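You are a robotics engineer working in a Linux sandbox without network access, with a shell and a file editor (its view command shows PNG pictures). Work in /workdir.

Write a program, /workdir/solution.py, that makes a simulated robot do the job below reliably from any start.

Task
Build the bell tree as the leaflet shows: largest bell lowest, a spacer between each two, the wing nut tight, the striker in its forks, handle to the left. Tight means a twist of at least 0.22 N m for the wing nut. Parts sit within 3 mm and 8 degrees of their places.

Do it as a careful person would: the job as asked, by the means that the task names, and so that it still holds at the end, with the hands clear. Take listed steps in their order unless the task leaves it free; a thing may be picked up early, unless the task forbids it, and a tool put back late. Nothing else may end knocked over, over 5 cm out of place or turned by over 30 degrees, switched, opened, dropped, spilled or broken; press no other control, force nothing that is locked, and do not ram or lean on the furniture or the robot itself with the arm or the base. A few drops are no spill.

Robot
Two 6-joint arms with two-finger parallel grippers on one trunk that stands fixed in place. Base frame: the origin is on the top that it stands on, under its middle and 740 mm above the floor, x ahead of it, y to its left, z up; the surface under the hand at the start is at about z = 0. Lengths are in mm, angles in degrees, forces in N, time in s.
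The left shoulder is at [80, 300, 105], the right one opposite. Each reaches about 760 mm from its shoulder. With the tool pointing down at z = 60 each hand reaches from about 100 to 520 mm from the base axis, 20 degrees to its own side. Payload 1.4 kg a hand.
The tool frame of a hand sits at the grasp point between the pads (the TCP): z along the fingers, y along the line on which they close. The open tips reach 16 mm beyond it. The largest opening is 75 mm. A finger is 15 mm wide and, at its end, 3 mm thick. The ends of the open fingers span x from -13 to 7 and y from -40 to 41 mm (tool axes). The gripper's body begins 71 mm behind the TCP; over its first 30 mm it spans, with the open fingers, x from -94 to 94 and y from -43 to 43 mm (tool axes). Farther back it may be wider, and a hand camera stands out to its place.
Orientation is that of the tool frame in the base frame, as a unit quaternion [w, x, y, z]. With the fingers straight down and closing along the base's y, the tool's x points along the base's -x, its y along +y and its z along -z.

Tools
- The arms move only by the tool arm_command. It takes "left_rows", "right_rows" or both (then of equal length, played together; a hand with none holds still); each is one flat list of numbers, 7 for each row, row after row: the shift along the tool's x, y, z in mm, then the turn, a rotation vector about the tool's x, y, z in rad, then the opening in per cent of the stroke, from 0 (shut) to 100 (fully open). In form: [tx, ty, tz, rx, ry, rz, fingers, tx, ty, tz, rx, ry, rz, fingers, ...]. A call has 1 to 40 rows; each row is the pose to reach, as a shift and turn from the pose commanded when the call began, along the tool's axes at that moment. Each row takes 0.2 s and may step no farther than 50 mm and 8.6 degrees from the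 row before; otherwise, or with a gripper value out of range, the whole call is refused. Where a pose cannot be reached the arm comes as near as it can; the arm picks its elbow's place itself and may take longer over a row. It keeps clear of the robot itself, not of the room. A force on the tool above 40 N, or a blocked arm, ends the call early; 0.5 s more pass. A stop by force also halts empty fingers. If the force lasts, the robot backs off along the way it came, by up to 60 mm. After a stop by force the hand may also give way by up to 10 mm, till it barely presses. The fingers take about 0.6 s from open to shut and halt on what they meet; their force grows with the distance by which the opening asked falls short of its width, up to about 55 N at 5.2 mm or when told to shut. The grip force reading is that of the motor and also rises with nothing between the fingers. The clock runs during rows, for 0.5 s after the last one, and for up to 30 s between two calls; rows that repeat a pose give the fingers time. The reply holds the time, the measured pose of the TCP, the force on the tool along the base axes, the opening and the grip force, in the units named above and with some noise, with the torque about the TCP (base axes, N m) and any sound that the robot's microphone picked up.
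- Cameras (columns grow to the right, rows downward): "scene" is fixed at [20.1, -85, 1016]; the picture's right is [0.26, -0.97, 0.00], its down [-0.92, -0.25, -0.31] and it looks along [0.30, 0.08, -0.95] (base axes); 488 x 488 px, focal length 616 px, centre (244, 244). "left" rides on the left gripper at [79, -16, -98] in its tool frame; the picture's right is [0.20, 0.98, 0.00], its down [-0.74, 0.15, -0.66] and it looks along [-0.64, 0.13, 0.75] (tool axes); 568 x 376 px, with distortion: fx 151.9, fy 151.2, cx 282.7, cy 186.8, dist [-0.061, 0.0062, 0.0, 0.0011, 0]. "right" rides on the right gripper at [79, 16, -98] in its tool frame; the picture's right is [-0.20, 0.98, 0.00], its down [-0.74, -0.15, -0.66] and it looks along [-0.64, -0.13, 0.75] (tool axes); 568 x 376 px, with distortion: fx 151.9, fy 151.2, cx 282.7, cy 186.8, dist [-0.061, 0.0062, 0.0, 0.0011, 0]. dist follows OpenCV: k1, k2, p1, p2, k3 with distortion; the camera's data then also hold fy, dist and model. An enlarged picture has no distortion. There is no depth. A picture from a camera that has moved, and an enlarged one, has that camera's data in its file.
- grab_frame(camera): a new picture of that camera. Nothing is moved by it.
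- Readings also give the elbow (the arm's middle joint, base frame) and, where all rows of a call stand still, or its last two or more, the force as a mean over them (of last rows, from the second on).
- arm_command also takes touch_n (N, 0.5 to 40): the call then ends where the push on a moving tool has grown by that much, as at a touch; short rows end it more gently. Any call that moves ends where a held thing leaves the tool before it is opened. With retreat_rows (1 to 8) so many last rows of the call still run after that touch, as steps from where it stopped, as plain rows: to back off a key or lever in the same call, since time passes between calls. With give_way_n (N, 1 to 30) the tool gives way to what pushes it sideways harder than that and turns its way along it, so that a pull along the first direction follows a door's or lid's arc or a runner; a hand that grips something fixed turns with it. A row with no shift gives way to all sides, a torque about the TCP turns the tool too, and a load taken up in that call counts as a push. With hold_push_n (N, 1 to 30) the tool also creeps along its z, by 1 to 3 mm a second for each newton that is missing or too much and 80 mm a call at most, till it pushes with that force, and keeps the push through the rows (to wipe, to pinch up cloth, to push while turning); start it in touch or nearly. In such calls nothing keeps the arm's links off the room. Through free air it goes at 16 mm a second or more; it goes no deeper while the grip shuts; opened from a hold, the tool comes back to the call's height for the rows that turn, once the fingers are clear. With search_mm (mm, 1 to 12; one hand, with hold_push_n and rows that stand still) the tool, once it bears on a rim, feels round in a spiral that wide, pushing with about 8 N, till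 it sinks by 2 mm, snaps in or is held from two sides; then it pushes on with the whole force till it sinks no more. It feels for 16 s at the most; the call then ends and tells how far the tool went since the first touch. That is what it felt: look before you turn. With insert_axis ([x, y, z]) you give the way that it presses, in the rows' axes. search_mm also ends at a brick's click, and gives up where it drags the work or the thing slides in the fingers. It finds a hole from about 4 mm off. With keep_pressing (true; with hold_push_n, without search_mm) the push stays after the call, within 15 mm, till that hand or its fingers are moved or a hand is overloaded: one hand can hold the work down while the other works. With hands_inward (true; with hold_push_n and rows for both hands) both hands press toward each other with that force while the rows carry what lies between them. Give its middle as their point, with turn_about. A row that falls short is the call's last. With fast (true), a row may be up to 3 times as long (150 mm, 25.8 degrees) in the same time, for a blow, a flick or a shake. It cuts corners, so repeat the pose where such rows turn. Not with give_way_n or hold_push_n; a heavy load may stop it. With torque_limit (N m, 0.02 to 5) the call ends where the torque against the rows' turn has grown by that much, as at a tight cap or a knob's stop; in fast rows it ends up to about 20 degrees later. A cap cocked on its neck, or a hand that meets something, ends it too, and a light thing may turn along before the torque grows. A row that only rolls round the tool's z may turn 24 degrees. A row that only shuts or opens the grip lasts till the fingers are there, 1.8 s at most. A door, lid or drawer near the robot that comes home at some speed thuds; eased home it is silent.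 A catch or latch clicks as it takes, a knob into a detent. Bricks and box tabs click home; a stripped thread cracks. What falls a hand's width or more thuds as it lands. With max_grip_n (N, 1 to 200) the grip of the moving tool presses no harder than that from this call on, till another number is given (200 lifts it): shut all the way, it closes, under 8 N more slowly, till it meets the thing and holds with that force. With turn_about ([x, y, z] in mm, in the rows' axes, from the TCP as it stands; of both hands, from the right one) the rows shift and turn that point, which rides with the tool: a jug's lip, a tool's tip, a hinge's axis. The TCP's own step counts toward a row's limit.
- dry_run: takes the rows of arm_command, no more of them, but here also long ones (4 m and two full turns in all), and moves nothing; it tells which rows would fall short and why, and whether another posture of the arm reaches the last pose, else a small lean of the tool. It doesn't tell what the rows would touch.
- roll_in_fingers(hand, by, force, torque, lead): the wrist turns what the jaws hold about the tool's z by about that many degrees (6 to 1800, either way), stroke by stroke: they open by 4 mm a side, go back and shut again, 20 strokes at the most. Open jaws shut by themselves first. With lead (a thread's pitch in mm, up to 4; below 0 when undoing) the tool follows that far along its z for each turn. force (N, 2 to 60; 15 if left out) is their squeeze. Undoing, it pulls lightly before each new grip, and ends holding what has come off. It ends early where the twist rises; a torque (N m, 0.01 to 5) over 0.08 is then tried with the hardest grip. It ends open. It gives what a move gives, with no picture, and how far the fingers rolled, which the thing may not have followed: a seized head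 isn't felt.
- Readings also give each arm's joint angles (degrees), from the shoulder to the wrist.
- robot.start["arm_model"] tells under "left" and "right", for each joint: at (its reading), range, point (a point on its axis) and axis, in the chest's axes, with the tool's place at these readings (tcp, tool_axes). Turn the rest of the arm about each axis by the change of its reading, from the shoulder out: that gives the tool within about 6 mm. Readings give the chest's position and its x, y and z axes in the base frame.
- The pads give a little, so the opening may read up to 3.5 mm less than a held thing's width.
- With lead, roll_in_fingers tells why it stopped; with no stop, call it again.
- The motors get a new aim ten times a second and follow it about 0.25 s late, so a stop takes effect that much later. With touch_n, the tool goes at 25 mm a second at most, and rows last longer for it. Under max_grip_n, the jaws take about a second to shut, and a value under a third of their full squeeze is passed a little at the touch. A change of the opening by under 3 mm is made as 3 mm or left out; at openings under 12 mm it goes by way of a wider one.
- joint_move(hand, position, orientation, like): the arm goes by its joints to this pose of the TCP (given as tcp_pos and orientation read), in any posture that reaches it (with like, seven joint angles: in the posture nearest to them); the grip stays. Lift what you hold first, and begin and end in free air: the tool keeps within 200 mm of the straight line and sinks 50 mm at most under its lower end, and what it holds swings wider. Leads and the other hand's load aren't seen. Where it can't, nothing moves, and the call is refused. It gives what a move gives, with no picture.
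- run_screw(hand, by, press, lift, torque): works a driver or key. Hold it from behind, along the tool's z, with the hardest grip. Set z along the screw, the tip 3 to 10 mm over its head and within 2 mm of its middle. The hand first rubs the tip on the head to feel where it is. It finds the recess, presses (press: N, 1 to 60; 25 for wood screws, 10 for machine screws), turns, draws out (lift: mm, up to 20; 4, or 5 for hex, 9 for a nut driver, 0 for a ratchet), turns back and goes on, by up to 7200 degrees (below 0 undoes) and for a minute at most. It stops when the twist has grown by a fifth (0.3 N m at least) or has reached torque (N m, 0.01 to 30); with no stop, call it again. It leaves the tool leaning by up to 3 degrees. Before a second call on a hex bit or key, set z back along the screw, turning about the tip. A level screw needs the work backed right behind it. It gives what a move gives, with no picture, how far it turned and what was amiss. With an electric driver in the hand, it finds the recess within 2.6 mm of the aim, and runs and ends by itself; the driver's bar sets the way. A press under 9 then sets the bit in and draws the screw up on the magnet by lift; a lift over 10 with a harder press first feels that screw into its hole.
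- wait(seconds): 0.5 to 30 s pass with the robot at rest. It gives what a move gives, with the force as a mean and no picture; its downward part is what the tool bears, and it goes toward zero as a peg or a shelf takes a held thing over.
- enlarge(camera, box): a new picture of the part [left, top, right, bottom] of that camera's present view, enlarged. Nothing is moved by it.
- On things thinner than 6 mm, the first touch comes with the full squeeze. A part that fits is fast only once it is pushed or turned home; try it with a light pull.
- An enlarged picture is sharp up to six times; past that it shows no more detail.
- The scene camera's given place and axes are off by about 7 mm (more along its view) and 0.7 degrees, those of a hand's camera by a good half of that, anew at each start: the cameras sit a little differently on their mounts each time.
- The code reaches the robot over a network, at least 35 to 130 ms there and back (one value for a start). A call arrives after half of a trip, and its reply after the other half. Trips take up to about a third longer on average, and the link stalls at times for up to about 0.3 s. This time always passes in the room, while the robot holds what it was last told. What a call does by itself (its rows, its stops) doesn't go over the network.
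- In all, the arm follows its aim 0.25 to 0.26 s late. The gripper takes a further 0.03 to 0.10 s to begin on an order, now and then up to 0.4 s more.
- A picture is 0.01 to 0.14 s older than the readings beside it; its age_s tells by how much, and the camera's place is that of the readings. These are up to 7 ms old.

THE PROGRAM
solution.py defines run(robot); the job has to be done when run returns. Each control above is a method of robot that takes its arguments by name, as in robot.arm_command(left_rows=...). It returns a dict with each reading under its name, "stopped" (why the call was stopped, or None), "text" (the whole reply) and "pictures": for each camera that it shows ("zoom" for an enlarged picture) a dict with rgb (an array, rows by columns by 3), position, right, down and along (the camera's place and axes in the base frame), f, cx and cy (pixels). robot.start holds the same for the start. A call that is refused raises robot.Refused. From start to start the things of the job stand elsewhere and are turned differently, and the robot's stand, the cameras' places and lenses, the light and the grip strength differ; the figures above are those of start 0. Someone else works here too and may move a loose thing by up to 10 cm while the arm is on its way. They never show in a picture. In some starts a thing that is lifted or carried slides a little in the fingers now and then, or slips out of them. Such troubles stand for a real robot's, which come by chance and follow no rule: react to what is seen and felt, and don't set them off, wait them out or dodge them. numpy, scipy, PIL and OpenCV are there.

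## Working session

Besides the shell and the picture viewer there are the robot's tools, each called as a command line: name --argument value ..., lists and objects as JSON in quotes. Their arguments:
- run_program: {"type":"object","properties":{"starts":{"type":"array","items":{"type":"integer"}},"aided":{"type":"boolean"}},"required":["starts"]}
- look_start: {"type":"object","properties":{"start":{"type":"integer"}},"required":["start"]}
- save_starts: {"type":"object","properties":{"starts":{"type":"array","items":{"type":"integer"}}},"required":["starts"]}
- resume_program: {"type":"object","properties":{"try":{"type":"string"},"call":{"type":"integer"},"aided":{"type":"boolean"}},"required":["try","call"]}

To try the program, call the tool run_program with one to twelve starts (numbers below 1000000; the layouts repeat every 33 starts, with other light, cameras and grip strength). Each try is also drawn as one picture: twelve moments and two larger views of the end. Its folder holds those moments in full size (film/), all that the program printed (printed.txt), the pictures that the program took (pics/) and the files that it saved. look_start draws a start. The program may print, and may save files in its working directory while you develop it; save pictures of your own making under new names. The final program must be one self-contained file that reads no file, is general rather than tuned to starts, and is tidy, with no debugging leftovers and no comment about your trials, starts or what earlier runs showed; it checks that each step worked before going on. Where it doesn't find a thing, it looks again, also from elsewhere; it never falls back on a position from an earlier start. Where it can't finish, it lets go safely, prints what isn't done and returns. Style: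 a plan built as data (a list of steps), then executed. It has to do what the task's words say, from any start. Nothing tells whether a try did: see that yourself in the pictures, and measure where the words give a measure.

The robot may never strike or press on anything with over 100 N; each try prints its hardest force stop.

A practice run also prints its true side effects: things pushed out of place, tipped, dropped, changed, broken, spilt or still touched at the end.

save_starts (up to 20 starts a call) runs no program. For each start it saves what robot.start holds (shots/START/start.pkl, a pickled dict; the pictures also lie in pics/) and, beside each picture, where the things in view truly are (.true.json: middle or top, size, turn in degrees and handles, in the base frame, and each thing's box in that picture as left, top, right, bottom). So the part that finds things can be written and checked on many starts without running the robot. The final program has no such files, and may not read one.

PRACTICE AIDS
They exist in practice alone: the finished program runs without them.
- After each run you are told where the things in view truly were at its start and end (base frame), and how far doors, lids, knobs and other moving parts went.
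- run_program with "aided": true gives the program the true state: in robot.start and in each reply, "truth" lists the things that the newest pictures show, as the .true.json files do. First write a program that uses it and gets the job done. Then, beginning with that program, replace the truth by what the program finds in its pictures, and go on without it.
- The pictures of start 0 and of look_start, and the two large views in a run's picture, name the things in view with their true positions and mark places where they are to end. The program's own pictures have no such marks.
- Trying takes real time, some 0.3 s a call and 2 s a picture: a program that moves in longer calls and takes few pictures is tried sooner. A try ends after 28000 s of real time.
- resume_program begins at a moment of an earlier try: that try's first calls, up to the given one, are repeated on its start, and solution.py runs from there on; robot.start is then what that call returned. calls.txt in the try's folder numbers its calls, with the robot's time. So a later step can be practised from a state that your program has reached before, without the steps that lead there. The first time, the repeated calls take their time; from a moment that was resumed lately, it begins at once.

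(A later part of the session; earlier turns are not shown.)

```bash
cd /workdir; ls; ls runs | tail -8; wc -l src/*.py; cat src/k_job.py
```

```text
dev
pics
runs
shots
solution.py
src
start0
023_start6
024_start10
024_start14
024_start6
024_start9
025_start9
026_start14
026_start9
   113 src/a_geom.py
    52 src/b_kin.py
   130 src/c_shapes.py
   215 src/d_vision.py
   249 src/e_arm.py
   142 src/f_plan.py
   110 src/g_things.py
   157 src/h_find.py
   392 src/i_bench.py
   233 src/j_ways.py
   360 src/k_job.py
    44 src/z_run.py
  2197 total
# ---------------------------------------------------------------- handling the parts

FEELS = [(0, 0), (2.8, 0), (-2.8, 0), (5.5, 0), (-5.5, 0), (1.4, 2.5), (-1.4, -2.5), (-1.4, 2.5), (1.4, -2.5)]
ROD_END = block((-15, 15), (-15, 15), (-45, 25)) + ROD_TIP
FORKS = block((-95, 80), (FORK_Y - 12, FORK_Y + 12), (PLATE[2], FORK_TOP))
TIGHT = 0.38
WIDE = 62.0
NUT_SLACK = (0.5, 0.5, 3, 2, 2, 15)


def nut_places(height):
    return [Pose(ROD + Z * height, rot_z(yaw)) for yaw in range(0, 180, 20)]


def next_hold(yaw, low, high, by_hub):
    """The heading at which to take the nut for a stroke, and whether that is by the hub or across the wings."""
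    if by_hub:
        middle = (low + high) / 2 + 8
        return np.clip(middle + wrap(yaw - middle, 180), low + 16, high), True
    start = high + 4 - (high + 4 - yaw) % 90
    return start, abs(wrap(start - yaw, 180)) < 45


class Job:
    def __init__(self, robot):
        self.bench = Bench(robot)
        self.planner = Planner(self.bench)
        self.last_seen = None
        self.unchecked = None
        self.nut = None

    def holder(self):
        return next((arm for arm in self.bench.arms if arm.part), None)

    def loose(self, kind, width):
        return [part for part in self.bench.parts if (part.kind, part.width) == (kind, width)]

    def move(self, arm, goal, **options):
        if not arm.go(goal, **options):
            raise Trouble(f'the {arm.hand} hand was stopped')
        if arm.part and not arm.holds():
            raise Trouble(f'the {arm.part} slipped')

    def release(self, arm, opening):
        part = arm.load()
        arm.part = None
        arm.grip(opening)
        arm.friction.doubt(0.5)
        return part

    def fetch(self, kind, width):
        """Get a part into a hand so that it can go to its place; gives the arm and the way."""
        for _ in range(12):
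            arm = self.holder()
            if arm is None:
                self.pick(kind, width)
                continue
            way = self.planner.way(arm, arm.part, arm.held, arm.grasp.opening)[1]
            if way is not None:
                return arm, way
            self.put_down(arm)
        raise Trouble(f'no hand gets a good hold of the {kind}')

    def pick(self, kind, width):
        """Take a part of some kind, or do what has to be done before that."""
        if not self.loose(kind, width):
            self.bench.survey(self.last_seen, lambda: self.loose(kind, width))
        parts, known = self.loose(kind, width), {}
        if not parts:
            raise Trouble(f'the {kind} is not found')
        ways = [(part, *self.planner.direct(part, known)) for part in parts]
        choice = best_of((merit, (part, grasp)) for part, merit, grasp in ways)[1]
        detours = ((part, self.planner.detour(part, known)[0]) for part in parts)
        choice = choice or next((pair for pair in detours if pair[1]), None)
        if choice:
            self.take(*choice)
        else:
            self.drag(parts[0])

    def confirm(self, arm, part):
        """Look at a loose part from near by; tells whether it is about where it was thought to be."""
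        seen = self.bench.inspect(arm, [part], 16)
        if seen is None:
            self.bench.parts.remove(part)
            self.last_seen = part.pose.p
            return False
        before, part.pose = part.pose, seen.pose
        return size(seen.pose(part.middle) - before(part.middle)) < 14 and size(turn_of(seen.pose.R @ before.R.T)) < 12

    def take(self, part, grasp):
        bench, arm = self.bench, grasp.arm
        bench.park(bench.other(arm))
        arm.asked_opening = grasp.opening
        bench.travel(arm, grasp.pose(part).shifted(HOVER * Z), within=3)
        if not self.confirm(arm, part):
            return
        self.planner.failures.append(grasp.pose(part))
        for height in (HOVER / 2, 6):
            self.move(arm, grasp.pose(part).shifted(height * Z), within=2.5)
            fit = refit(bench.look(arm, part.world(), 1.4), part, resting_slack(part), grasp.point)
            if fit.support < 0.5:
                raise Trouble(f'the {part} is no longer where it was')
            part.pose = fit.pose
        self.move(arm, grasp.pose(part), within=1.0, free=False)
        arm.grasp, before = grasp, arm.pose
        arm.grip(0)
        if not arm.holds():
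            raise Trouble(f'the fingers missed the {part}')
        held = before.inverse() @ part.pose
        arm.part, arm.held = part, held.shifted(-held(grasp.point)[1] * Y)
        bench.parts.remove(part)
        arm.friction.doubt(0.5)
        self.move(arm, arm.pose.shifted(HOVER * Z))
        bench.sight_held(arm)
        self.planner.failures.pop()

    def bear_down(self, arm, pose):
        """Lower the hand to a pose, and a little below, till it bears on something."""
        for depth in (6, 12, 18, 24):
            self.move(arm, pose.shifted(-depth * Z), pace=8, free=False)
            if arm.pose(TIP)[2] - pose(TIP)[2] + depth > 4:
                break

    def put_down(self, arm):
        bench, part = self.bench, arm.part
        way = self.planner.table_way(arm, part, arm.held, arm.grasp.opening, {})
        way = way or next(self.planner.table_ways(arm, part, arm.held, arm.grasp.opening), None)
        if way is None:
            raise Trouble(f'there is no place to set the {part} down')
        tool, lying = way
        bench.travel(arm, tool.shifted(HOVER * Z))
        self.move(arm, tool.shifted(12 * Z), within=2)
        self.bear_down(arm, tool)
        arm.relax()
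        part = self.release(arm, arm.grasp.opening)
        part.pose = part.resting(part.pose(part.middle), lying.pose.R).pose
        bench.parts.append(part)
        self.move(arm, tool.shifted(HOVER * Z))
        self.confirm(arm, part)

    def drag(self, part):
        """Draw a part that no hand can take to a better place, with the shut fingertips in its bore."""
        bench, way = self.bench, self.planner.drag_way(part)
        if way is None:
            raise Trouble(f'no hand can get at the {part}')
        (arm, tool, shift), before = way, part.pose.p
        bench.park(bench.other(arm))
        arm.grip(0)
        bench.travel(arm, tool.shifted(25 * Z), within=3)
        if self.confirm(arm, part):
            tool = tool.shifted(part.pose.p - before)
            self.move(arm, tool.shifted(4 * Z), within=1.0)
            self.bear_down(arm, tool.shifted(-3 * Z))
            start = arm.pose
            self.move(arm, start.shifted(shift - 6 * Z), pace=6, free=False)
            part.pose = part.pose.shifted((arm.pose(TIP) - start(TIP)) * [1, 1, 0])
            self.move(arm, arm.pose.shifted(30 * Z))
            self.confirm(arm, part)

    def find_again(self, arm):
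        """Look for the stand from farther off."""
        used = []
        for _ in range(4):
            self.bench.view_from(arm, self.bench.stand.pose(STAND_MARKS), used)
            if self.bench.sight_stand(arm):
                return
        raise Trouble('the stand is not found')

    def approach(self, arm, hover, points):
        """Bring the hand to a pose that depends on the stand's, and give the stand's pose as seen from there."""
        bench = self.bench
        bench.park(bench.other(arm))
        bench.travel(arm, hover(bench.stand.pose), within=3)
        if arm.part:
            bench.sight_held(arm)
        seen = bench.sight_near(arm, points)
        if seen is None:
            self.find_again(arm)
            raise Trouble('the stand was not where it had been')
        return seen

    def enter(self, arm, heading, depth, sunk):
        """Set the held part on the rod's tip, so that it sinks by some mm when led down to a depth.

        Gives the stand's pose as the arm then feels it.
        """
        part = arm.part
        seen = self.approach(arm, lambda stand: on_rod(stand, part, arm.held, heading, ROD_TOP + part.seat + 22), ROD_END)
        for along, across in FEELS:
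            stand = seen.shifted(rot_z(heading) @ [along, across, 0])
            self.move(arm, on_rod(stand, part, arm.held, heading, ROD_TOP + 4), within=0.9)
            again = self.bench.sight_near(arm, ROD_END)
            if again:
                log('AGAIN', rot_z(-heading) @ (again(ROD_TIP) - seen(ROD_TIP)), 'true off', rot_z(-heading) @ (arm.load().pose(part.seat * Z) - again(ROD_TIP)))
            self.move(arm, on_rod(stand, part, arm.held, heading, ROD_TOP - depth), pace=4, free=False)
            seat = seen.inverse()(arm.load().pose(part.seat * Z))
            if seat[2] < ROD_TOP - sunk:
                return seen @ Pose((seat - ROD) * [1, 1, 0])
        raise Trouble(f'the {part} does not go on the rod')

    def lead_down(self, arm, stand, heading, end):
        """Lead the held part down the rod by short stretches, easing it up where it sticks."""
        part = arm.part
        for _ in range(20):
            seat = stand.inverse()(arm.load().pose(part.seat * Z))
            if seat[2] < end + 3:
                return
            height = max(seat[2] - 20, end - 1)
            self.move(arm, on_rod(stand, part, arm.held, heading, height), pace=7, free=False)
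            seat = stand.inverse()(arm.load().pose(part.seat * Z))
            if seat[2] > height + 9:
                self.move(arm, on_rod(stand, part, arm.held, heading, seat[2] + 5), pace=7, free=False)
            elif height < end:
                return
        raise Trouble(f'the {part} sticks on the rod')

    def back_off(self, arm):
        self.move(arm, arm.pose @ Pose(-HOVER * Z))

    def stack(self, kind, width):
        stand = self.bench.stand
        if self.unchecked is None:
            arm, (heading, drop) = self.fetch(kind, width)
            self.lead_down(arm, self.enter(arm, heading, 11, 3.5), heading, stand.level() + drop)
            self.unchecked = arm, self.release(arm, arm.grasp.opening - 3)
            self.back_off(arm)
        part = self.check(lambda part: [stand.place_for(part)], (0.5, 0.5, 2, 1, 1, 0.01))
        stand.stack.append(part)

    def check(self, places, slack):
        """Make sure that the part that was last let go at the stand is at one of some places in the stand's frame."""
        bench, (arm, part), used = self.bench, self.unchecked, []
        for attempt in range(3):
            if attempt:
                bench.view_from(arm, bench.stand.pose(places(part)[0](part.points[::7])), used)
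            place = bench.sight_fitted(arm, part, places(part), slack)
            if place:
                part.pose, self.unchecked = bench.stand.pose @ place, None
                bench.fitted.append(part)
                return part
        self.unchecked, self.last_seen = None, bench.stand.pose.p
        raise Trouble(f'the {part} is not in its place')

    def start_nut(self):
        if self.unchecked is None:
            arm, (first, last) = self.fetch('nut', 0)
            stand = self.enter(arm, first, 9, 2.2)
            poses = [on_rod(stand, arm.part, arm.held, heading, NUT_START - 4) for heading in np.arange(first, last - 1, -5)]
            arm.follow([arm.solve(pose) for pose in poses], free=False)
            arm.relax()
            self.unchecked = arm, self.release(arm, WIDE)
            self.back_off(arm)
        self.nut = self.check(lambda nut: nut_places(NUT_START), NUT_SLACK)

    def swing(self, arm, centre, lean, end, step, **options):
        """Turn the hand about the rod till it has some heading."""
        start = end + wrap(heading_of(arm.pose) - end)
        headings = np.linspace(start, end, int(abs(end - start) // step) + 2)[1:]
        path = [arm.solve(pinch(centre, 5, heading, lean)) for heading in headings]
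        if min(map(joint_room, path)) < 0:
            raise Trouble('the hand cannot turn that far')
        return arm.follow(path, **options)

    def tighten_nut(self):
        bench, nut, way = self.bench, self.nut, self.planner.turning_way(self.nut)
        if way is None:
            raise Trouble('no hand has room to turn the nut')
        arm, lean, low, high = way
        arm.asked_opening = WIDE
        stand = self.approach(arm, lambda stand: pinch(stand(ROD_TIP), 5, high - 10, lean) @ Pose(-HOVER * Z), ROD_END)
        place = bench.sight_fitted(arm, nut, nut_places(NUT_START) + nut_places(THREAD_FOOT + 2), NUT_SLACK)
        if place is None:
            raise Trouble('the nut is not seen on the rod')
        nut.pose, seated = stand @ place, False
        self.move(arm, pinch(nut.pose(8 * Z), 5, high - 10, lean))
        for _ in range(50):
            start, by_hub = next_hold(nut.pose.yaw, low, high, seated)
            self.swing(arm, nut.pose(8 * Z), lean, start, 7)
            self.follow_nut(arm)
            start, by_hub = next_hold(nut.pose.yaw, low, high, seated)
            centre = nut.pose(8 * Z)
            self.swing(arm, centre, lean, start, 7)
            arm.settle(pinch(centre, 5, start, lean), 1.5, 3)
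            if abs(arm.grip(0) - (16 if by_hub else 41)) > 4:
                raise Trouble('the fingers missed the nut')
            before, idle = heading_of(arm.pose), arm.twist()
            end = max(high - 96, low) if start > high - 80 else low
            seated = seated or not self.swing(arm, centre - Z, lean, end, 2.5, free=False, torque_limit=0.2)
            tight = seated and by_hub and self.pull_tight(arm, centre, lean, idle)
            nut.pose = nut.pose @ Pose(R=rot_z(heading_of(arm.pose) - before))
            arm.relax()
            arm.grip(WIDE)
            if tight:
                self.back_off(arm)
                return
        raise Trouble('the nut does not come tight')

    def follow_nut(self, arm):
        nut = self.nut
        view = self.bench.look(arm, nut.world(), 1.4)
        fits = []
        for yaw in (0, 20, -20, 45, -45, 70, -70, 90):
            fits.append(refit(view, nut.at(nut.pose @ Pose(R=rot_z(yaw))), (1.5, 1.5, 1.5, 0.3, 0.3, 12), nut.middle))
            if fits[-1].support > 0.8:
                break
        best = max(fits, key=lambda fit: fit.support)
        if best.support < 0.55:
            raise Trouble('the nut is not seen on the rod')
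        nut.pose = Pose(best.pose.p, rot_z(best.pose.yaw))

    def pull_tight(self, arm, centre, lean, idle):
        """Turn on by small steps till the twist is there."""
        start = heading_of(arm.pose)
        for turned in np.arange(2, 19, 2):
            arm.follow([arm.solve(pinch(centre, 5, start - turned, lean))], hold=2, free=False)
            if arm.twist() - idle > TIGHT:
                return True
        return False

    def lay_striker(self):
        bench = self.bench
        if self.unchecked is None:
            arm, roll = self.fetch('striker', 0)
            stand = self.approach(arm, lambda stand: in_forks(stand, arm.held, roll, HOVER), FORKS)
            self.move(arm, in_forks(stand, arm.held, roll, 16), within=1.5)
            bench.sight_held(arm)
            stand = bench.sight_near(arm, FORKS) or stand
            self.move(arm, in_forks(stand, arm.held, roll, 1.5), within=1.0, free=False)
            self.unchecked = arm, self.release(arm, arm.grasp.opening - 9)
            self.move(arm, arm.pose.shifted(HOVER * Z))
        striker = self.check(lambda part: [Pose(STRIKER_PLACE + dx * X) for dx in (0, 8, -8)], (5, 1, 0.7, 15, 0.5, 1))
        if abs(bench.stand.pose.inverse()(striker.pose.p)[0] - STRIKER_PLACE[0]) > 2.0:
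            bench.fitted.remove(striker)
            bench.parts.append(striker)
            raise Trouble('the striker lies too far to one side')

    def clear_hands(self):
        for arm in self.bench.arms:
            self.bench.park(arm)

    def recover(self):
        """After a step has failed: note a lost part, and lead the hands into the clear."""
        for arm in self.bench.arms:
            arm.rest()
            if self.bench.stand is None:
                continue
            at_rod = size((arm.pose(TIP) - self.bench.stand.pose(ROD))[:2]) < 30
            if arm.part and not arm.holds():
                part = self.release(arm, arm.grasp.opening)
                self.last_seen = part.pose.p * [1, 1, 0]
                self.unchecked = (arm, part) if size((part.pose.p - self.bench.stand.pose.p)[:2]) < 90 else None
            if arm.part:
                rise = (ROD_TOP + 22 if at_rod else HOVER) - arm.load().world()[:, 2].min()
                arm.go(arm.pose.shifted(max(rise, 0) * Z), pace=15, free=False)
                continue
            arm.grip(max(arm.asked_opening, min(arm.opening + 15, STROKE)))
            if at_rod and arm.pose.p[2] < ROD_TOP + 45:
                arm.go(arm.pose @ Pose(-HOVER * Z))
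            elif arm.pose.p[2] < 60:
                arm.go(arm.pose.shifted(HOVER * Z))
```

```bash
cd /workdir; cat dev/hooks.py dev/watch.py
```

```text
class Proxy:
    def __init__(s,r): s._r=r; s.n=0; s.t=0; s.start=r.start; s.Refused=r.Refused; s.truth={}
    def __getattr__(s,name):
        f=getattr(s._r,name)
        def g(**k):
            out=f(**k); s.n+=1; s.t=out.get('t',s.t) or s.t
            if out.get('stopped'): log('STOP',out['stopped'][:110])
            for l in out['text'].split('\n'):
                if any(w in l.lower() for w in ('sound','thud','crack','click','short','could not','cannot')) and not l.startswith('stopped'): log('TEXT',l[:330])
            if out.get('truth'): s.truth=out['truth']
            return out
        return g
P=None; NPIC=[0]; DEPTH=[0]
LOG=open('log.txt','w',buffering=1)
def log(*a): print('%d %.0fs'%(P.n,P.t),' '*DEPTH[0]+' '.join(fmt(x) for x in a),file=LOG)
def fmt(x):
    if isinstance(x,Pose): return '<%s y%.0f t%.0f>'%(x.p,x.yaw,x.tilt)
    if isinstance(x,Part): return '%s%s'%(x,fmt(x.pose))
    if isinstance(x,Arm): return x.hand
    if isinstance(x,Fit): return 'fit%s %.2f/%d'%(fmt(x.pose),x.support,x.count)
    if isinstance(x,float): return '%.2f'%x
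    if isinstance(x,(list,tuple)): return '['+' '.join(fmt(y) for y in x[:4])+('..' if len(x)>4 else '')+']'
    if isinstance(x,View): return 'view'
    return str(x)[:90]
def draw(view,pieces,pose,im=None):
    if im is None:
        im=view.rgb[:,:,::-1].copy(); im[view.hidden>0]=im[view.hidden>0]*0.8+[50,0,50]; im=im.clip(0,255).astype(np.uint8).copy()
    for piece,_,u,n in trace(view,pieces,pose):
        off,st=edge_offsets(view,piece.edge,u,n,2)
        for a,o,t in zip(u,off,st): cv2.circle(im,tuple(int(round(v)) for v in a),1,(0,255,0) if t>.03 and abs(o)<1.2 else (0,0,255),-1)
    return im
FITS=[]
_fit_outline=fit_outline
def fit_outline(views,pieces,*a,**k):
    f=_fit_outline(views,pieces,*a,**k); FITS.append((views,pieces,f)); return f
def flush(tag):
    by={}
    for views,pieces,f in FITS:
        for v in views:
            key=(id(v),pieces[0].edge,len(pieces[0].points)//50)
            if key not in by or f.support*min(f.count,25)+.5*(len(pieces)-len(by[key][1]))>=by[key][2].support*min(by[key][2].count,25)-.3: by[key]=(v,pieces,f)
    ims={}
    for (i,_,_),(v,pieces,f) in by.items():
        first=i not in ims; ims[i]=draw(v,pieces,f.pose,ims.get(i)); cv2.putText(ims[i],'%.2f/%d'%(f.support,f.count),(5,370-(0 if first else 16)),0,.5,(0,0,255))
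    for im in ims.values(): NPIC[0]+=1; cv2.imwrite('d%04d_%03d_%s.jpg'%(P.n,NPIC[0],tag),im)
    out=['%.2f/%d'%(f.support,f.count) for v,p,f in by.values()]; FITS.clear(); return ' '.join(out)
def watch(owner,name,enter=False,args=True):
    f=getattr(owner,name,None) if owner else globals().get(name)
    if f is None: return
    def g(*a,**k):
        t=time.process_time(); shown=[x for x in a[1 if owner else 0:] if not isinstance(x,Bench)] if args else []
        if enter: log('>',name,*shown)
        DEPTH[0]+=1
        try: r=f(*a,**k)
        except Trouble as e: DEPTH[0]-=1; log('TROUBLE in',name,e,flush(name)); raise
        DEPTH[0]-=1; dt=time.process_time()-t
        if not enter or r is not None or FITS: log(name,*([] if enter else shown),'->',r,flush(name),'cpu %.0f'%dt if dt>2 else '')
        return r
    if owner: setattr(owner,name,g)
    else: globals()[name]=g
exec(open('/workdir/dev/watch.py').read())
_run=run
def run(robot):
    global P
    P=Proxy(robot); t=time.process_time()
    try: _run(P)
    except SystemExit: pass
    finally: log('END cpu %.0f'%(time.process_time()-t))
for n in ('fit_stand','inspect','sight_held'): watch(Bench,n,args=False)
for n in ('calibrate','find_stand','scan'): watch(Bench,n,True)
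watch(Bench,'sight_near',args=False)
watch(Arm,'find_fingertips'); watch(None,'guess_leaflet',args=False); watch(None,'guess_stand')
for n in ('take','put_down','drag','enter','find_again','recover','pull_tight'): watch(Job,n,True)
for n in ('confirm','follow_nut'): watch(Job,n)
watch(Bench,'sight_fitted',args=False); watch(Planner,'turning_way',args=False)
Grasp.__str__=lambda g:'%s lean %d turned %d at %s'%(g.arm.hand,g.lean,g.turned,g.point)
_survey=Bench.survey
def survey(s,*a,**k):
    r=_survey(s,*a,**k); log('SURVEY',len(r),'missing',s.missing(),'stand',s.stand.pose)
    for i,v in enumerate(r): cv2.imwrite('d%04d_over%d.jpg'%(P.n,i),draw(v,[],Pose()))
    return r
Bench.survey=survey
def pv(v): return dict(rgb=v.rgb.astype(np.uint8),p=v.pose.p,R=v.pose.R,f=v.f,c=v.centre,hidden=v.hidden)
def pp(p): return (p.kind,p.width,p.pose.p,p.pose.R)
_recognise=recognise
def recognise(view,guesses,reach):
    r=_recognise(view,guesses,reach)
    pickle.dump(dict(view=pv(view),guesses=[pp(g) for g in guesses],reach=reach,out=r and pp(r)),open('rec%04d.pkl'%P.n,'wb')); return r
_refit=refit
def refit(view,part,slack,anchor):
    f=_refit(view,part,slack,anchor); log('refit',part.kind,'moved',f.pose(anchor)-part.pose(anchor),'turn',turn_of(f.pose.R@part.pose.R.T),'%.2f/%d'%(f.support,f.count))
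    pickle.dump(dict(view=pv(view),part=pp(part),slack=slack,anchor=anchor),open('refit%04d.pkl'%P.n,'wb')); return f
_near=Bench.sight_near
def near(s,arm,points):
    r=_near(s,arm,points)
    if r: log(' rod tip off',r(ROD_TIP)-s.stand.pose(ROD_TIP),turn_of(r.R@s.stand.pose.R.T))
    return r
Bench.sight_near=near
_fit_near=fit_near
NEAR=[None]
def fit_near(views,stand):
    f=_fit_near(views,stand); NEAR[0]=dict(views=[pv(v) for v in views],stand=(stand.pose.p,stand.pose.R),stack=[(p.kind,p.width) for p in stand.stack],out=(f.pose.p,f.pose.R),name='near%04d.pkl'%P.n)
    pickle.dump(NEAR[0],open(NEAR[0]['name'],'wb')); return f
_move=Job.move
def move(s,arm,goal,**k):
    _move(s,arm,goal,**k); log('move z%.0f'%goal(TIP)[2],'off',rot_z(-heading_of(goal))@(arm.pose(TIP)-goal(TIP)),'%.1f deg'%size(turn_of(arm.pose.R@goal.R.T)),'op',arm.opening,*(['seat',s.bench.stand.pose.inverse()(arm.load().pose(arm.part.seat*Z))-ROD] if arm.part and not k.get('free',1) else []),'F',np.array(arm.reply[arm.hand+'_ft_force']))
Job.move=move
_swing=Job.swing
def jswing(s,arm,centre,lean,end,step,**k):
    r=_swing(s,arm,centre,lean,end,step,**k)
    log('swing to %.0f at %.0f'%(end,heading_of(arm.pose)),r,'Mz',arm.twist(),'op',arm.opening,'F',np.array(arm.reply[arm.hand+'_ft_force']),'nut',s.nut.pose); return r
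Job.swing=jswing
_twist=Arm.twist
def twist(s):
    if sys._getframe(1).f_code.co_name!='jswing': log('twist',_twist(s),'h %.1f'%heading_of(s.pose),'op',s.opening)
    return _twist(s)
Arm.twist=twist
_enter=Job.enter
def enter(s,arm,heading,*a):
    seen=[]; ap=s.approach; n=P.n
    s.approach=lambda *a:(seen.append(ap(*a)),seen[-1])[1]
    try: r=_enter(s,arm,heading,*a)
    finally: del s.approach
    NEAR[0].update(felt=r(ROD_TIP),heading=heading,part=str(arm.part),lean=arm.grasp.lean,hand=arm.hand); pickle.dump(NEAR[0],open(NEAR[0]['name'],'wb'))
    log('ENTERED',arm.part,arm,'h%.0f lean %d'%(heading,arm.grasp.lean),'felt-seen',rot_z(-heading)@(r(ROD_TIP)-seen[0](ROD_TIP)),'calls',P.n-n); return r
Job.enter=enter
class Pk(pickle.Pickler):
    def persistent_id(s,o):
        if o is P: return 'P'
        if isinstance(o,type) and globals().get(o.__name__) is o: return o.__name__
class Un(pickle.Unpickler):
    def persistent_load(s,i): return globals()[i]
_carry=carry_out
def carry_out(job,step,troubles):
    if SKIP:
        if step.words!=SKIP[0]: return None
        SKIP.clear()
    log('STEP',step.words)
    with open('snap%04d.pkl'%P.n,'wb') as f: Pk(f).dump((step.words,P.n,job))
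    r=_carry(job,step,troubles)
    if r: log('GAVE UP',r)
    return r
SKIP=[]
_Job=Job
def new_job(robot):
    if 'scene' in robot.start.get('pictures',{}): return _Job(robot)
    path=open('/workdir/dev/resume.txt').read().strip()
    words,P.n,job=Un(open(path,'rb')).load(); SKIP.append(words)
    k=int(path.split('start')[1].split('/')[0])%33
    robot.start=pickle.load(open(f'/workdir/shots/{k}/start.pkl','rb'))
    return job
```

```bash
cd /workdir; cat src/e_arm.py
```

```text
# ---------------------------------------------------------------- one arm: readings, moves and its camera

STROKE = 75.0
PLAY = np.array([0.4, 0.8, 0.9, 0.8, 0.6, 0.65])
ERROR_SIZES = np.array([2, 2, 2, 3, 3, 3, 20, 20, 20, 1, 1, 2, 1.5, 2.5])


class Trouble(Exception):
    """A step did not come off."""


def numbers(values):
    return [float(v) for v in np.ravel(values)]


def true_pose(hand, q, errors):
    """Where the fingers are at some readings, given the errors of the joints, the arm's foot and the gripper."""
    return Pose(errors[6:9], turn([*errors[9:11], 0])) @ tool_pose(hand, q + errors[:6]) @ Pose(errors[11:])


def pose_gap(a, b):
    """One length for how far two poses are apart, a degree counting as a millimetre."""
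    return size(np.r_[a(TIP) - b(TIP), turn_of(a.R @ b.R.T)])


class Friction:
    """How far each joint rests from its command: a sag, and a play against the way it last moved."""

    def __init__(self):
        self.state = np.c_[np.zeros(6), PLAY]
        self.spread = np.tile(np.diag([0.3, 0.15]) ** 2, (6, 1, 1))

    def lag(self, way):
        return self.state[:, 0] - way * self.state[:, 1]

    def doubt(self, sag):
        self.spread[:, 0, 0] += sag ** 2

    def learn(self, lag, way, moved):
        self.spread += np.diag([0.08, 0.02]) ** 2
        surprise = np.clip(lag - self.lag(way), -1.0, 1.0)
        for joint in np.flatnonzero(moved):
            h = np.array([1.0, -way[joint]])
            gain = self.spread[joint] @ h / (h @ self.spread[joint] @ h + 0.16 ** 2)
            self.state[joint] += gain * surprise[joint]
            self.spread[joint] -= np.outer(gain, h @ self.spread[joint])
        self.state[:, 1] = np.clip(self.state[:, 1], 0.3 * PLAY, 2 * PLAY)


class Arm:
    def __init__(self, robot, hand):
        self.robot, self.hand = robot, hand
        self.errors = np.zeros(len(ERROR_SIZES))
        self.friction = Friction()
        self.way = np.zeros(6)
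        self.sent = None
        self.part = self.held = self.grasp = None
        self.calibrated = False
        self.read(robot.start)
        self.asked_opening = STROKE
        self.lens = robot.start['pictures'][hand]
        self.mount = Pose([79.0, -16.0 * SIDE[hand], -97.7], self.reading.R.T @ camera_pose(self.lens).R)

    def read(self, reply):
        self.reply = reply
        w, x, y, z = reply[self.hand + '_orientation']
        self.reading = Pose(reply[self.hand + '_tcp_pos'], Rotation.from_quat([x, y, z, w]).as_matrix())
        coarse, fine = np.delete(reply[self.hand + '_joint angles'], 2), joints_for(self.hand, self.reading)
        self.q = fine if fine is not None and np.abs(fine - coarse).max() < 1.5 else coarse
        self.opening = reply[self.hand + '_opening']

    @property
    def pose(self):
        return self.place(self.q)

    def place(self, q):
        return true_pose(self.hand, q, self.errors)

    def solve(self, pose):
        """The readings at which the fingers have this pose, or None."""
        foot = Pose(self.errors[6:9], turn([*self.errors[9:11], 0]))
        q = joints_for(self.hand, foot.inverse() @ pose @ Pose(-self.errors[11:]))
        return None if q is None else q - self.errors[:6]

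    def line(self, start, end, step=10.0):
        """The joint path of a straight move, or None where it leaves the arm's reach."""
        count = int(np.ceil(max(size(end.p - start.p) / step, size(turn_of(end.R @ start.R.T)) / 6, 1)))
        path = [self.solve(start.towards(end, k / count)) for k in range(1, count + 1)]
        return path if min(map(joint_room, path)) > 0.5 else None

    def rows(self, commands):
        back = tool_pose(self.hand, self.sent).inverse()
        steps = [back @ tool_pose(self.hand, q) for q in commands]
        fingers = np.clip(self.asked_opening / STROKE * 100, 0, 100)
        return numbers([[*step.p, *np.radians(turn_of(step.R)), fingers] for step in steps])

    def take_over(self):
        """Command the place where the arm stands, so that the rows have a known start."""
        self.sent, self.way = np.clip(self.q, JOINT_LOW, JOINT_HIGH), np.zeros(6)
        pose = tool_pose(self.hand, self.sent)
        x, y, z, w = Rotation.from_matrix(pose.R).as_quat()
        self.read(self.robot.joint_move(hand=self.hand, position=numbers(pose.p), orientation=numbers([w, x, y, z]),
                                        like=numbers(np.insert(self.sent, 2, 0))))

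    def divide(self, start, end, pace):
        """Even steps between two joint commands, each short enough for a row."""
        for count in itertools.count(int(np.abs(end - start).max() // 8) + 1):
            steps = np.linspace(start, end, count + 1)
            poses = [tool_pose(self.hand, q) for q in steps]
            if all(size(a.p - b.p) <= pace and size(turn_of(a.R @ b.R.T)) <= 7.5 for a, b in zip(poses, poses[1:])):
                return list(steps[1:])

    def send(self, commands, pace=45.0, hold=1, **options):
        """Play joint commands as rows of at most pace mm."""
        if self.sent is None:
            self.take_over()
        rows = [self.sent]
        for q in commands:
            rows += self.divide(rows[-1], np.clip(q, JOINT_LOW - 1.5, JOINT_HIGH + 1.5), pace)
        rows = rows[1:] + rows[-1:] * hold
        while rows:
            turns = np.reshape(self.rows(rows[:40]), (-1, 7))[:, 3:6]
            count = 1
            while count < len(turns) and size(turns[count] - turns[count - 1]) < np.radians(8.5):
                count += 1
            self.read(self.robot.arm_command(**{self.hand + '_rows': self.rows(rows[:count])}, **options))
            self.sent, rows = rows[count - 1], rows[count:]
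            if self.reply['stopped']:
                self.sent = None
                return False
        return True

    def follow(self, path, pace=45.0, hold=1, free=True, **options):
        """Go through joint readings; each command leads its joint by what the friction holds it back."""
        if self.sent is None:
            self.take_over()
        begin, turning, commands = self.q, self.q.copy(), [self.sent]
        for q in path:
            moves = (np.abs(q - turning) > 0.12) | ((q - turning) * self.way > 0)
            way = np.where(moves, np.sign(q - turning), self.way)
            lag = self.friction.lag(way)
            if len(commands) == 1:
                commands.append(np.where(way != self.way, begin - self.friction.lag(0.8 * way), self.sent))
            turning, self.way = np.where(moves, q, turning), way
            commands.append(np.where(moves, q - lag, commands[-1]))
        done = self.send(commands[1:], pace, hold, **options)
        if done and free:
            self.friction.doubt(np.abs(self.q - begin).max() / 200)
            self.friction.learn(self.q - self.sent, self.way, (self.q - begin) * self.way > 0.4)
        return done

    def settle(self, goal, within=1.2, tries=6):
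        """Nudge the joints till the fingers are at a pose; tells how far they are still off."""
        aim_q = self.solve(goal)
        for _ in range(tries if joint_room(aim_q) > -1 else 0):
            gap = pose_gap(self.pose, goal)
            if gap < within or self.sent is None:
                break
            miss = aim_q - self.q
            effect = np.array([pose_gap(self.place(self.q + step), self.pose) for step in np.diag(miss)])
            moves = effect > 0.3 * min(gap, 2 * within)
            way = np.where(moves, np.sign(miss), self.way)
            slack = self.friction.lag(way) - (self.q - self.sent)
            change = np.where(way != self.way, 0.8 * miss - 0.8 * slack, miss + 0.04 * way)
            self.way, begin = way, self.q
            if self.send([self.sent + np.clip(change, -3, 3) * moves], hold=1):
                self.friction.learn(self.q - self.sent, way, (self.q - begin) * way > 0.2)
        return pose_gap(self.pose, goal)

    def go(self, goal, pace=30.0, within=None, **options):
        """Move the fingers along a straight line."""
        path = self.line(self.pose, goal, min(pace, 20.0))
        if path is None:
            raise Trouble(f'the {self.hand} arm cannot go straight on')
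        done = self.follow(path, max(pace, 20.0), **options)
        if done and within:
            self.settle(goal, within)
        return done

    def grip(self, opening, **options):
        if self.sent is None:
            self.take_over()
        self.asked_opening = opening
        self.send([self.sent], hold=2, **options)
        return self.opening

    def relax(self):
        """Stop pressing on what the hand touches."""
        self.way = np.zeros(6)
        self.send([self.q - self.friction.lag(self.way)])

    def twist(self):
        """The torque with which something resists a clockwise turn of the hand, seen from above."""
        return self.reply[self.hand + '_moment'][2]

    def holds(self):
        return self.grasp.width / 2 - 1 < self.opening < self.grasp.width + 4

    def load(self):
        return self.part.at(self.pose @ self.held)

    def rest(self, seconds=0.5):
        self.read(self.robot.wait(seconds=seconds))

    def camera(self):
        return self.pose @ self.mount

    def look(self, points, margin=1.15):
        """An enlarged picture that takes in some points."""
        local = self.camera().inverse()(np.atleast_2d(points))
        flat = np.clip(local[:, :2] / np.maximum(local[:, 2:], 10.0), -2.2, 2.2)
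        r2 = np.minimum((flat ** 2).sum(1, keepdims=True), 5.0)
        k1, k2 = self.lens['dist'][:2]
        pixels = flat * (1 + k1 * r2 + k2 * r2 ** 2) * self.lens['f'] + [self.lens['cx'], self.lens['cy']]
        return self.picture(box_around(pixels, self.lens['rgb'].shape, margin))

    def picture(self, box=None):
        box = box or [0, 0, *self.lens['rgb'].shape[1::-1]]
        return View(self.robot.enlarge(camera=self.hand, box=box)['pictures']['zoom'], self.camera())

    def sight(self, opening):
        """A test for which points, given in the tool's frame, the camera shows past the gripper."""
        view = View({'rgb': np.zeros((200, 300, 3)), 'f': 95, 'cx': 150, 'cy': 100}, self.mount)
        for body in gripper_bodies(opening):
            view.hide(body, 3)
        return lambda points: view.shown(view.project(points)) & (view.depth(points) > 40)

    def find_fingertips(self):
        """Set the camera's place on the hand right by where it sees the open fingertips."""
        pieces = finger_tips(self.opening)
        view = self.look(self.pose([(0, y, z) for y in (-50, 50) for z in (22, -8)]))
        view.pose = self.mount
        fits = []
        for nearer in (0, 8, -8):
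            start = slide_outline(view, pieces, Pose(-nearer * self.mount.R[:, 2]), 40)
            fits.append(fit_outline([view], pieces, start, [9, 9, 9, 0.02, 0.02, 0.02], reaches=(12, 8, 5, 3, 2, 2)))
        best = max(fits, key=lambda fit: fit.count)
        if best.support > 0.8:
            self.mount = self.mount.shifted(-best.pose.p)
        return best.support > 0.8


def box_around(pixels, shape, margin):
    """A box with the picture's proportions, enlarged six times at most."""
    whole = np.array(shape[1::-1], float)
    low, high = np.clip(pixels.min(0), 0, whole), np.clip(pixels.max(0), 0, whole)
    half = whole / 2 * np.clip(((high - low) / whole).max() * margin, 1 / 6, 1)
    middle = np.clip((low + high) / 2, half, whole - half)
    return [int(round(v)) for v in np.r_[middle - half, middle + half]]
```

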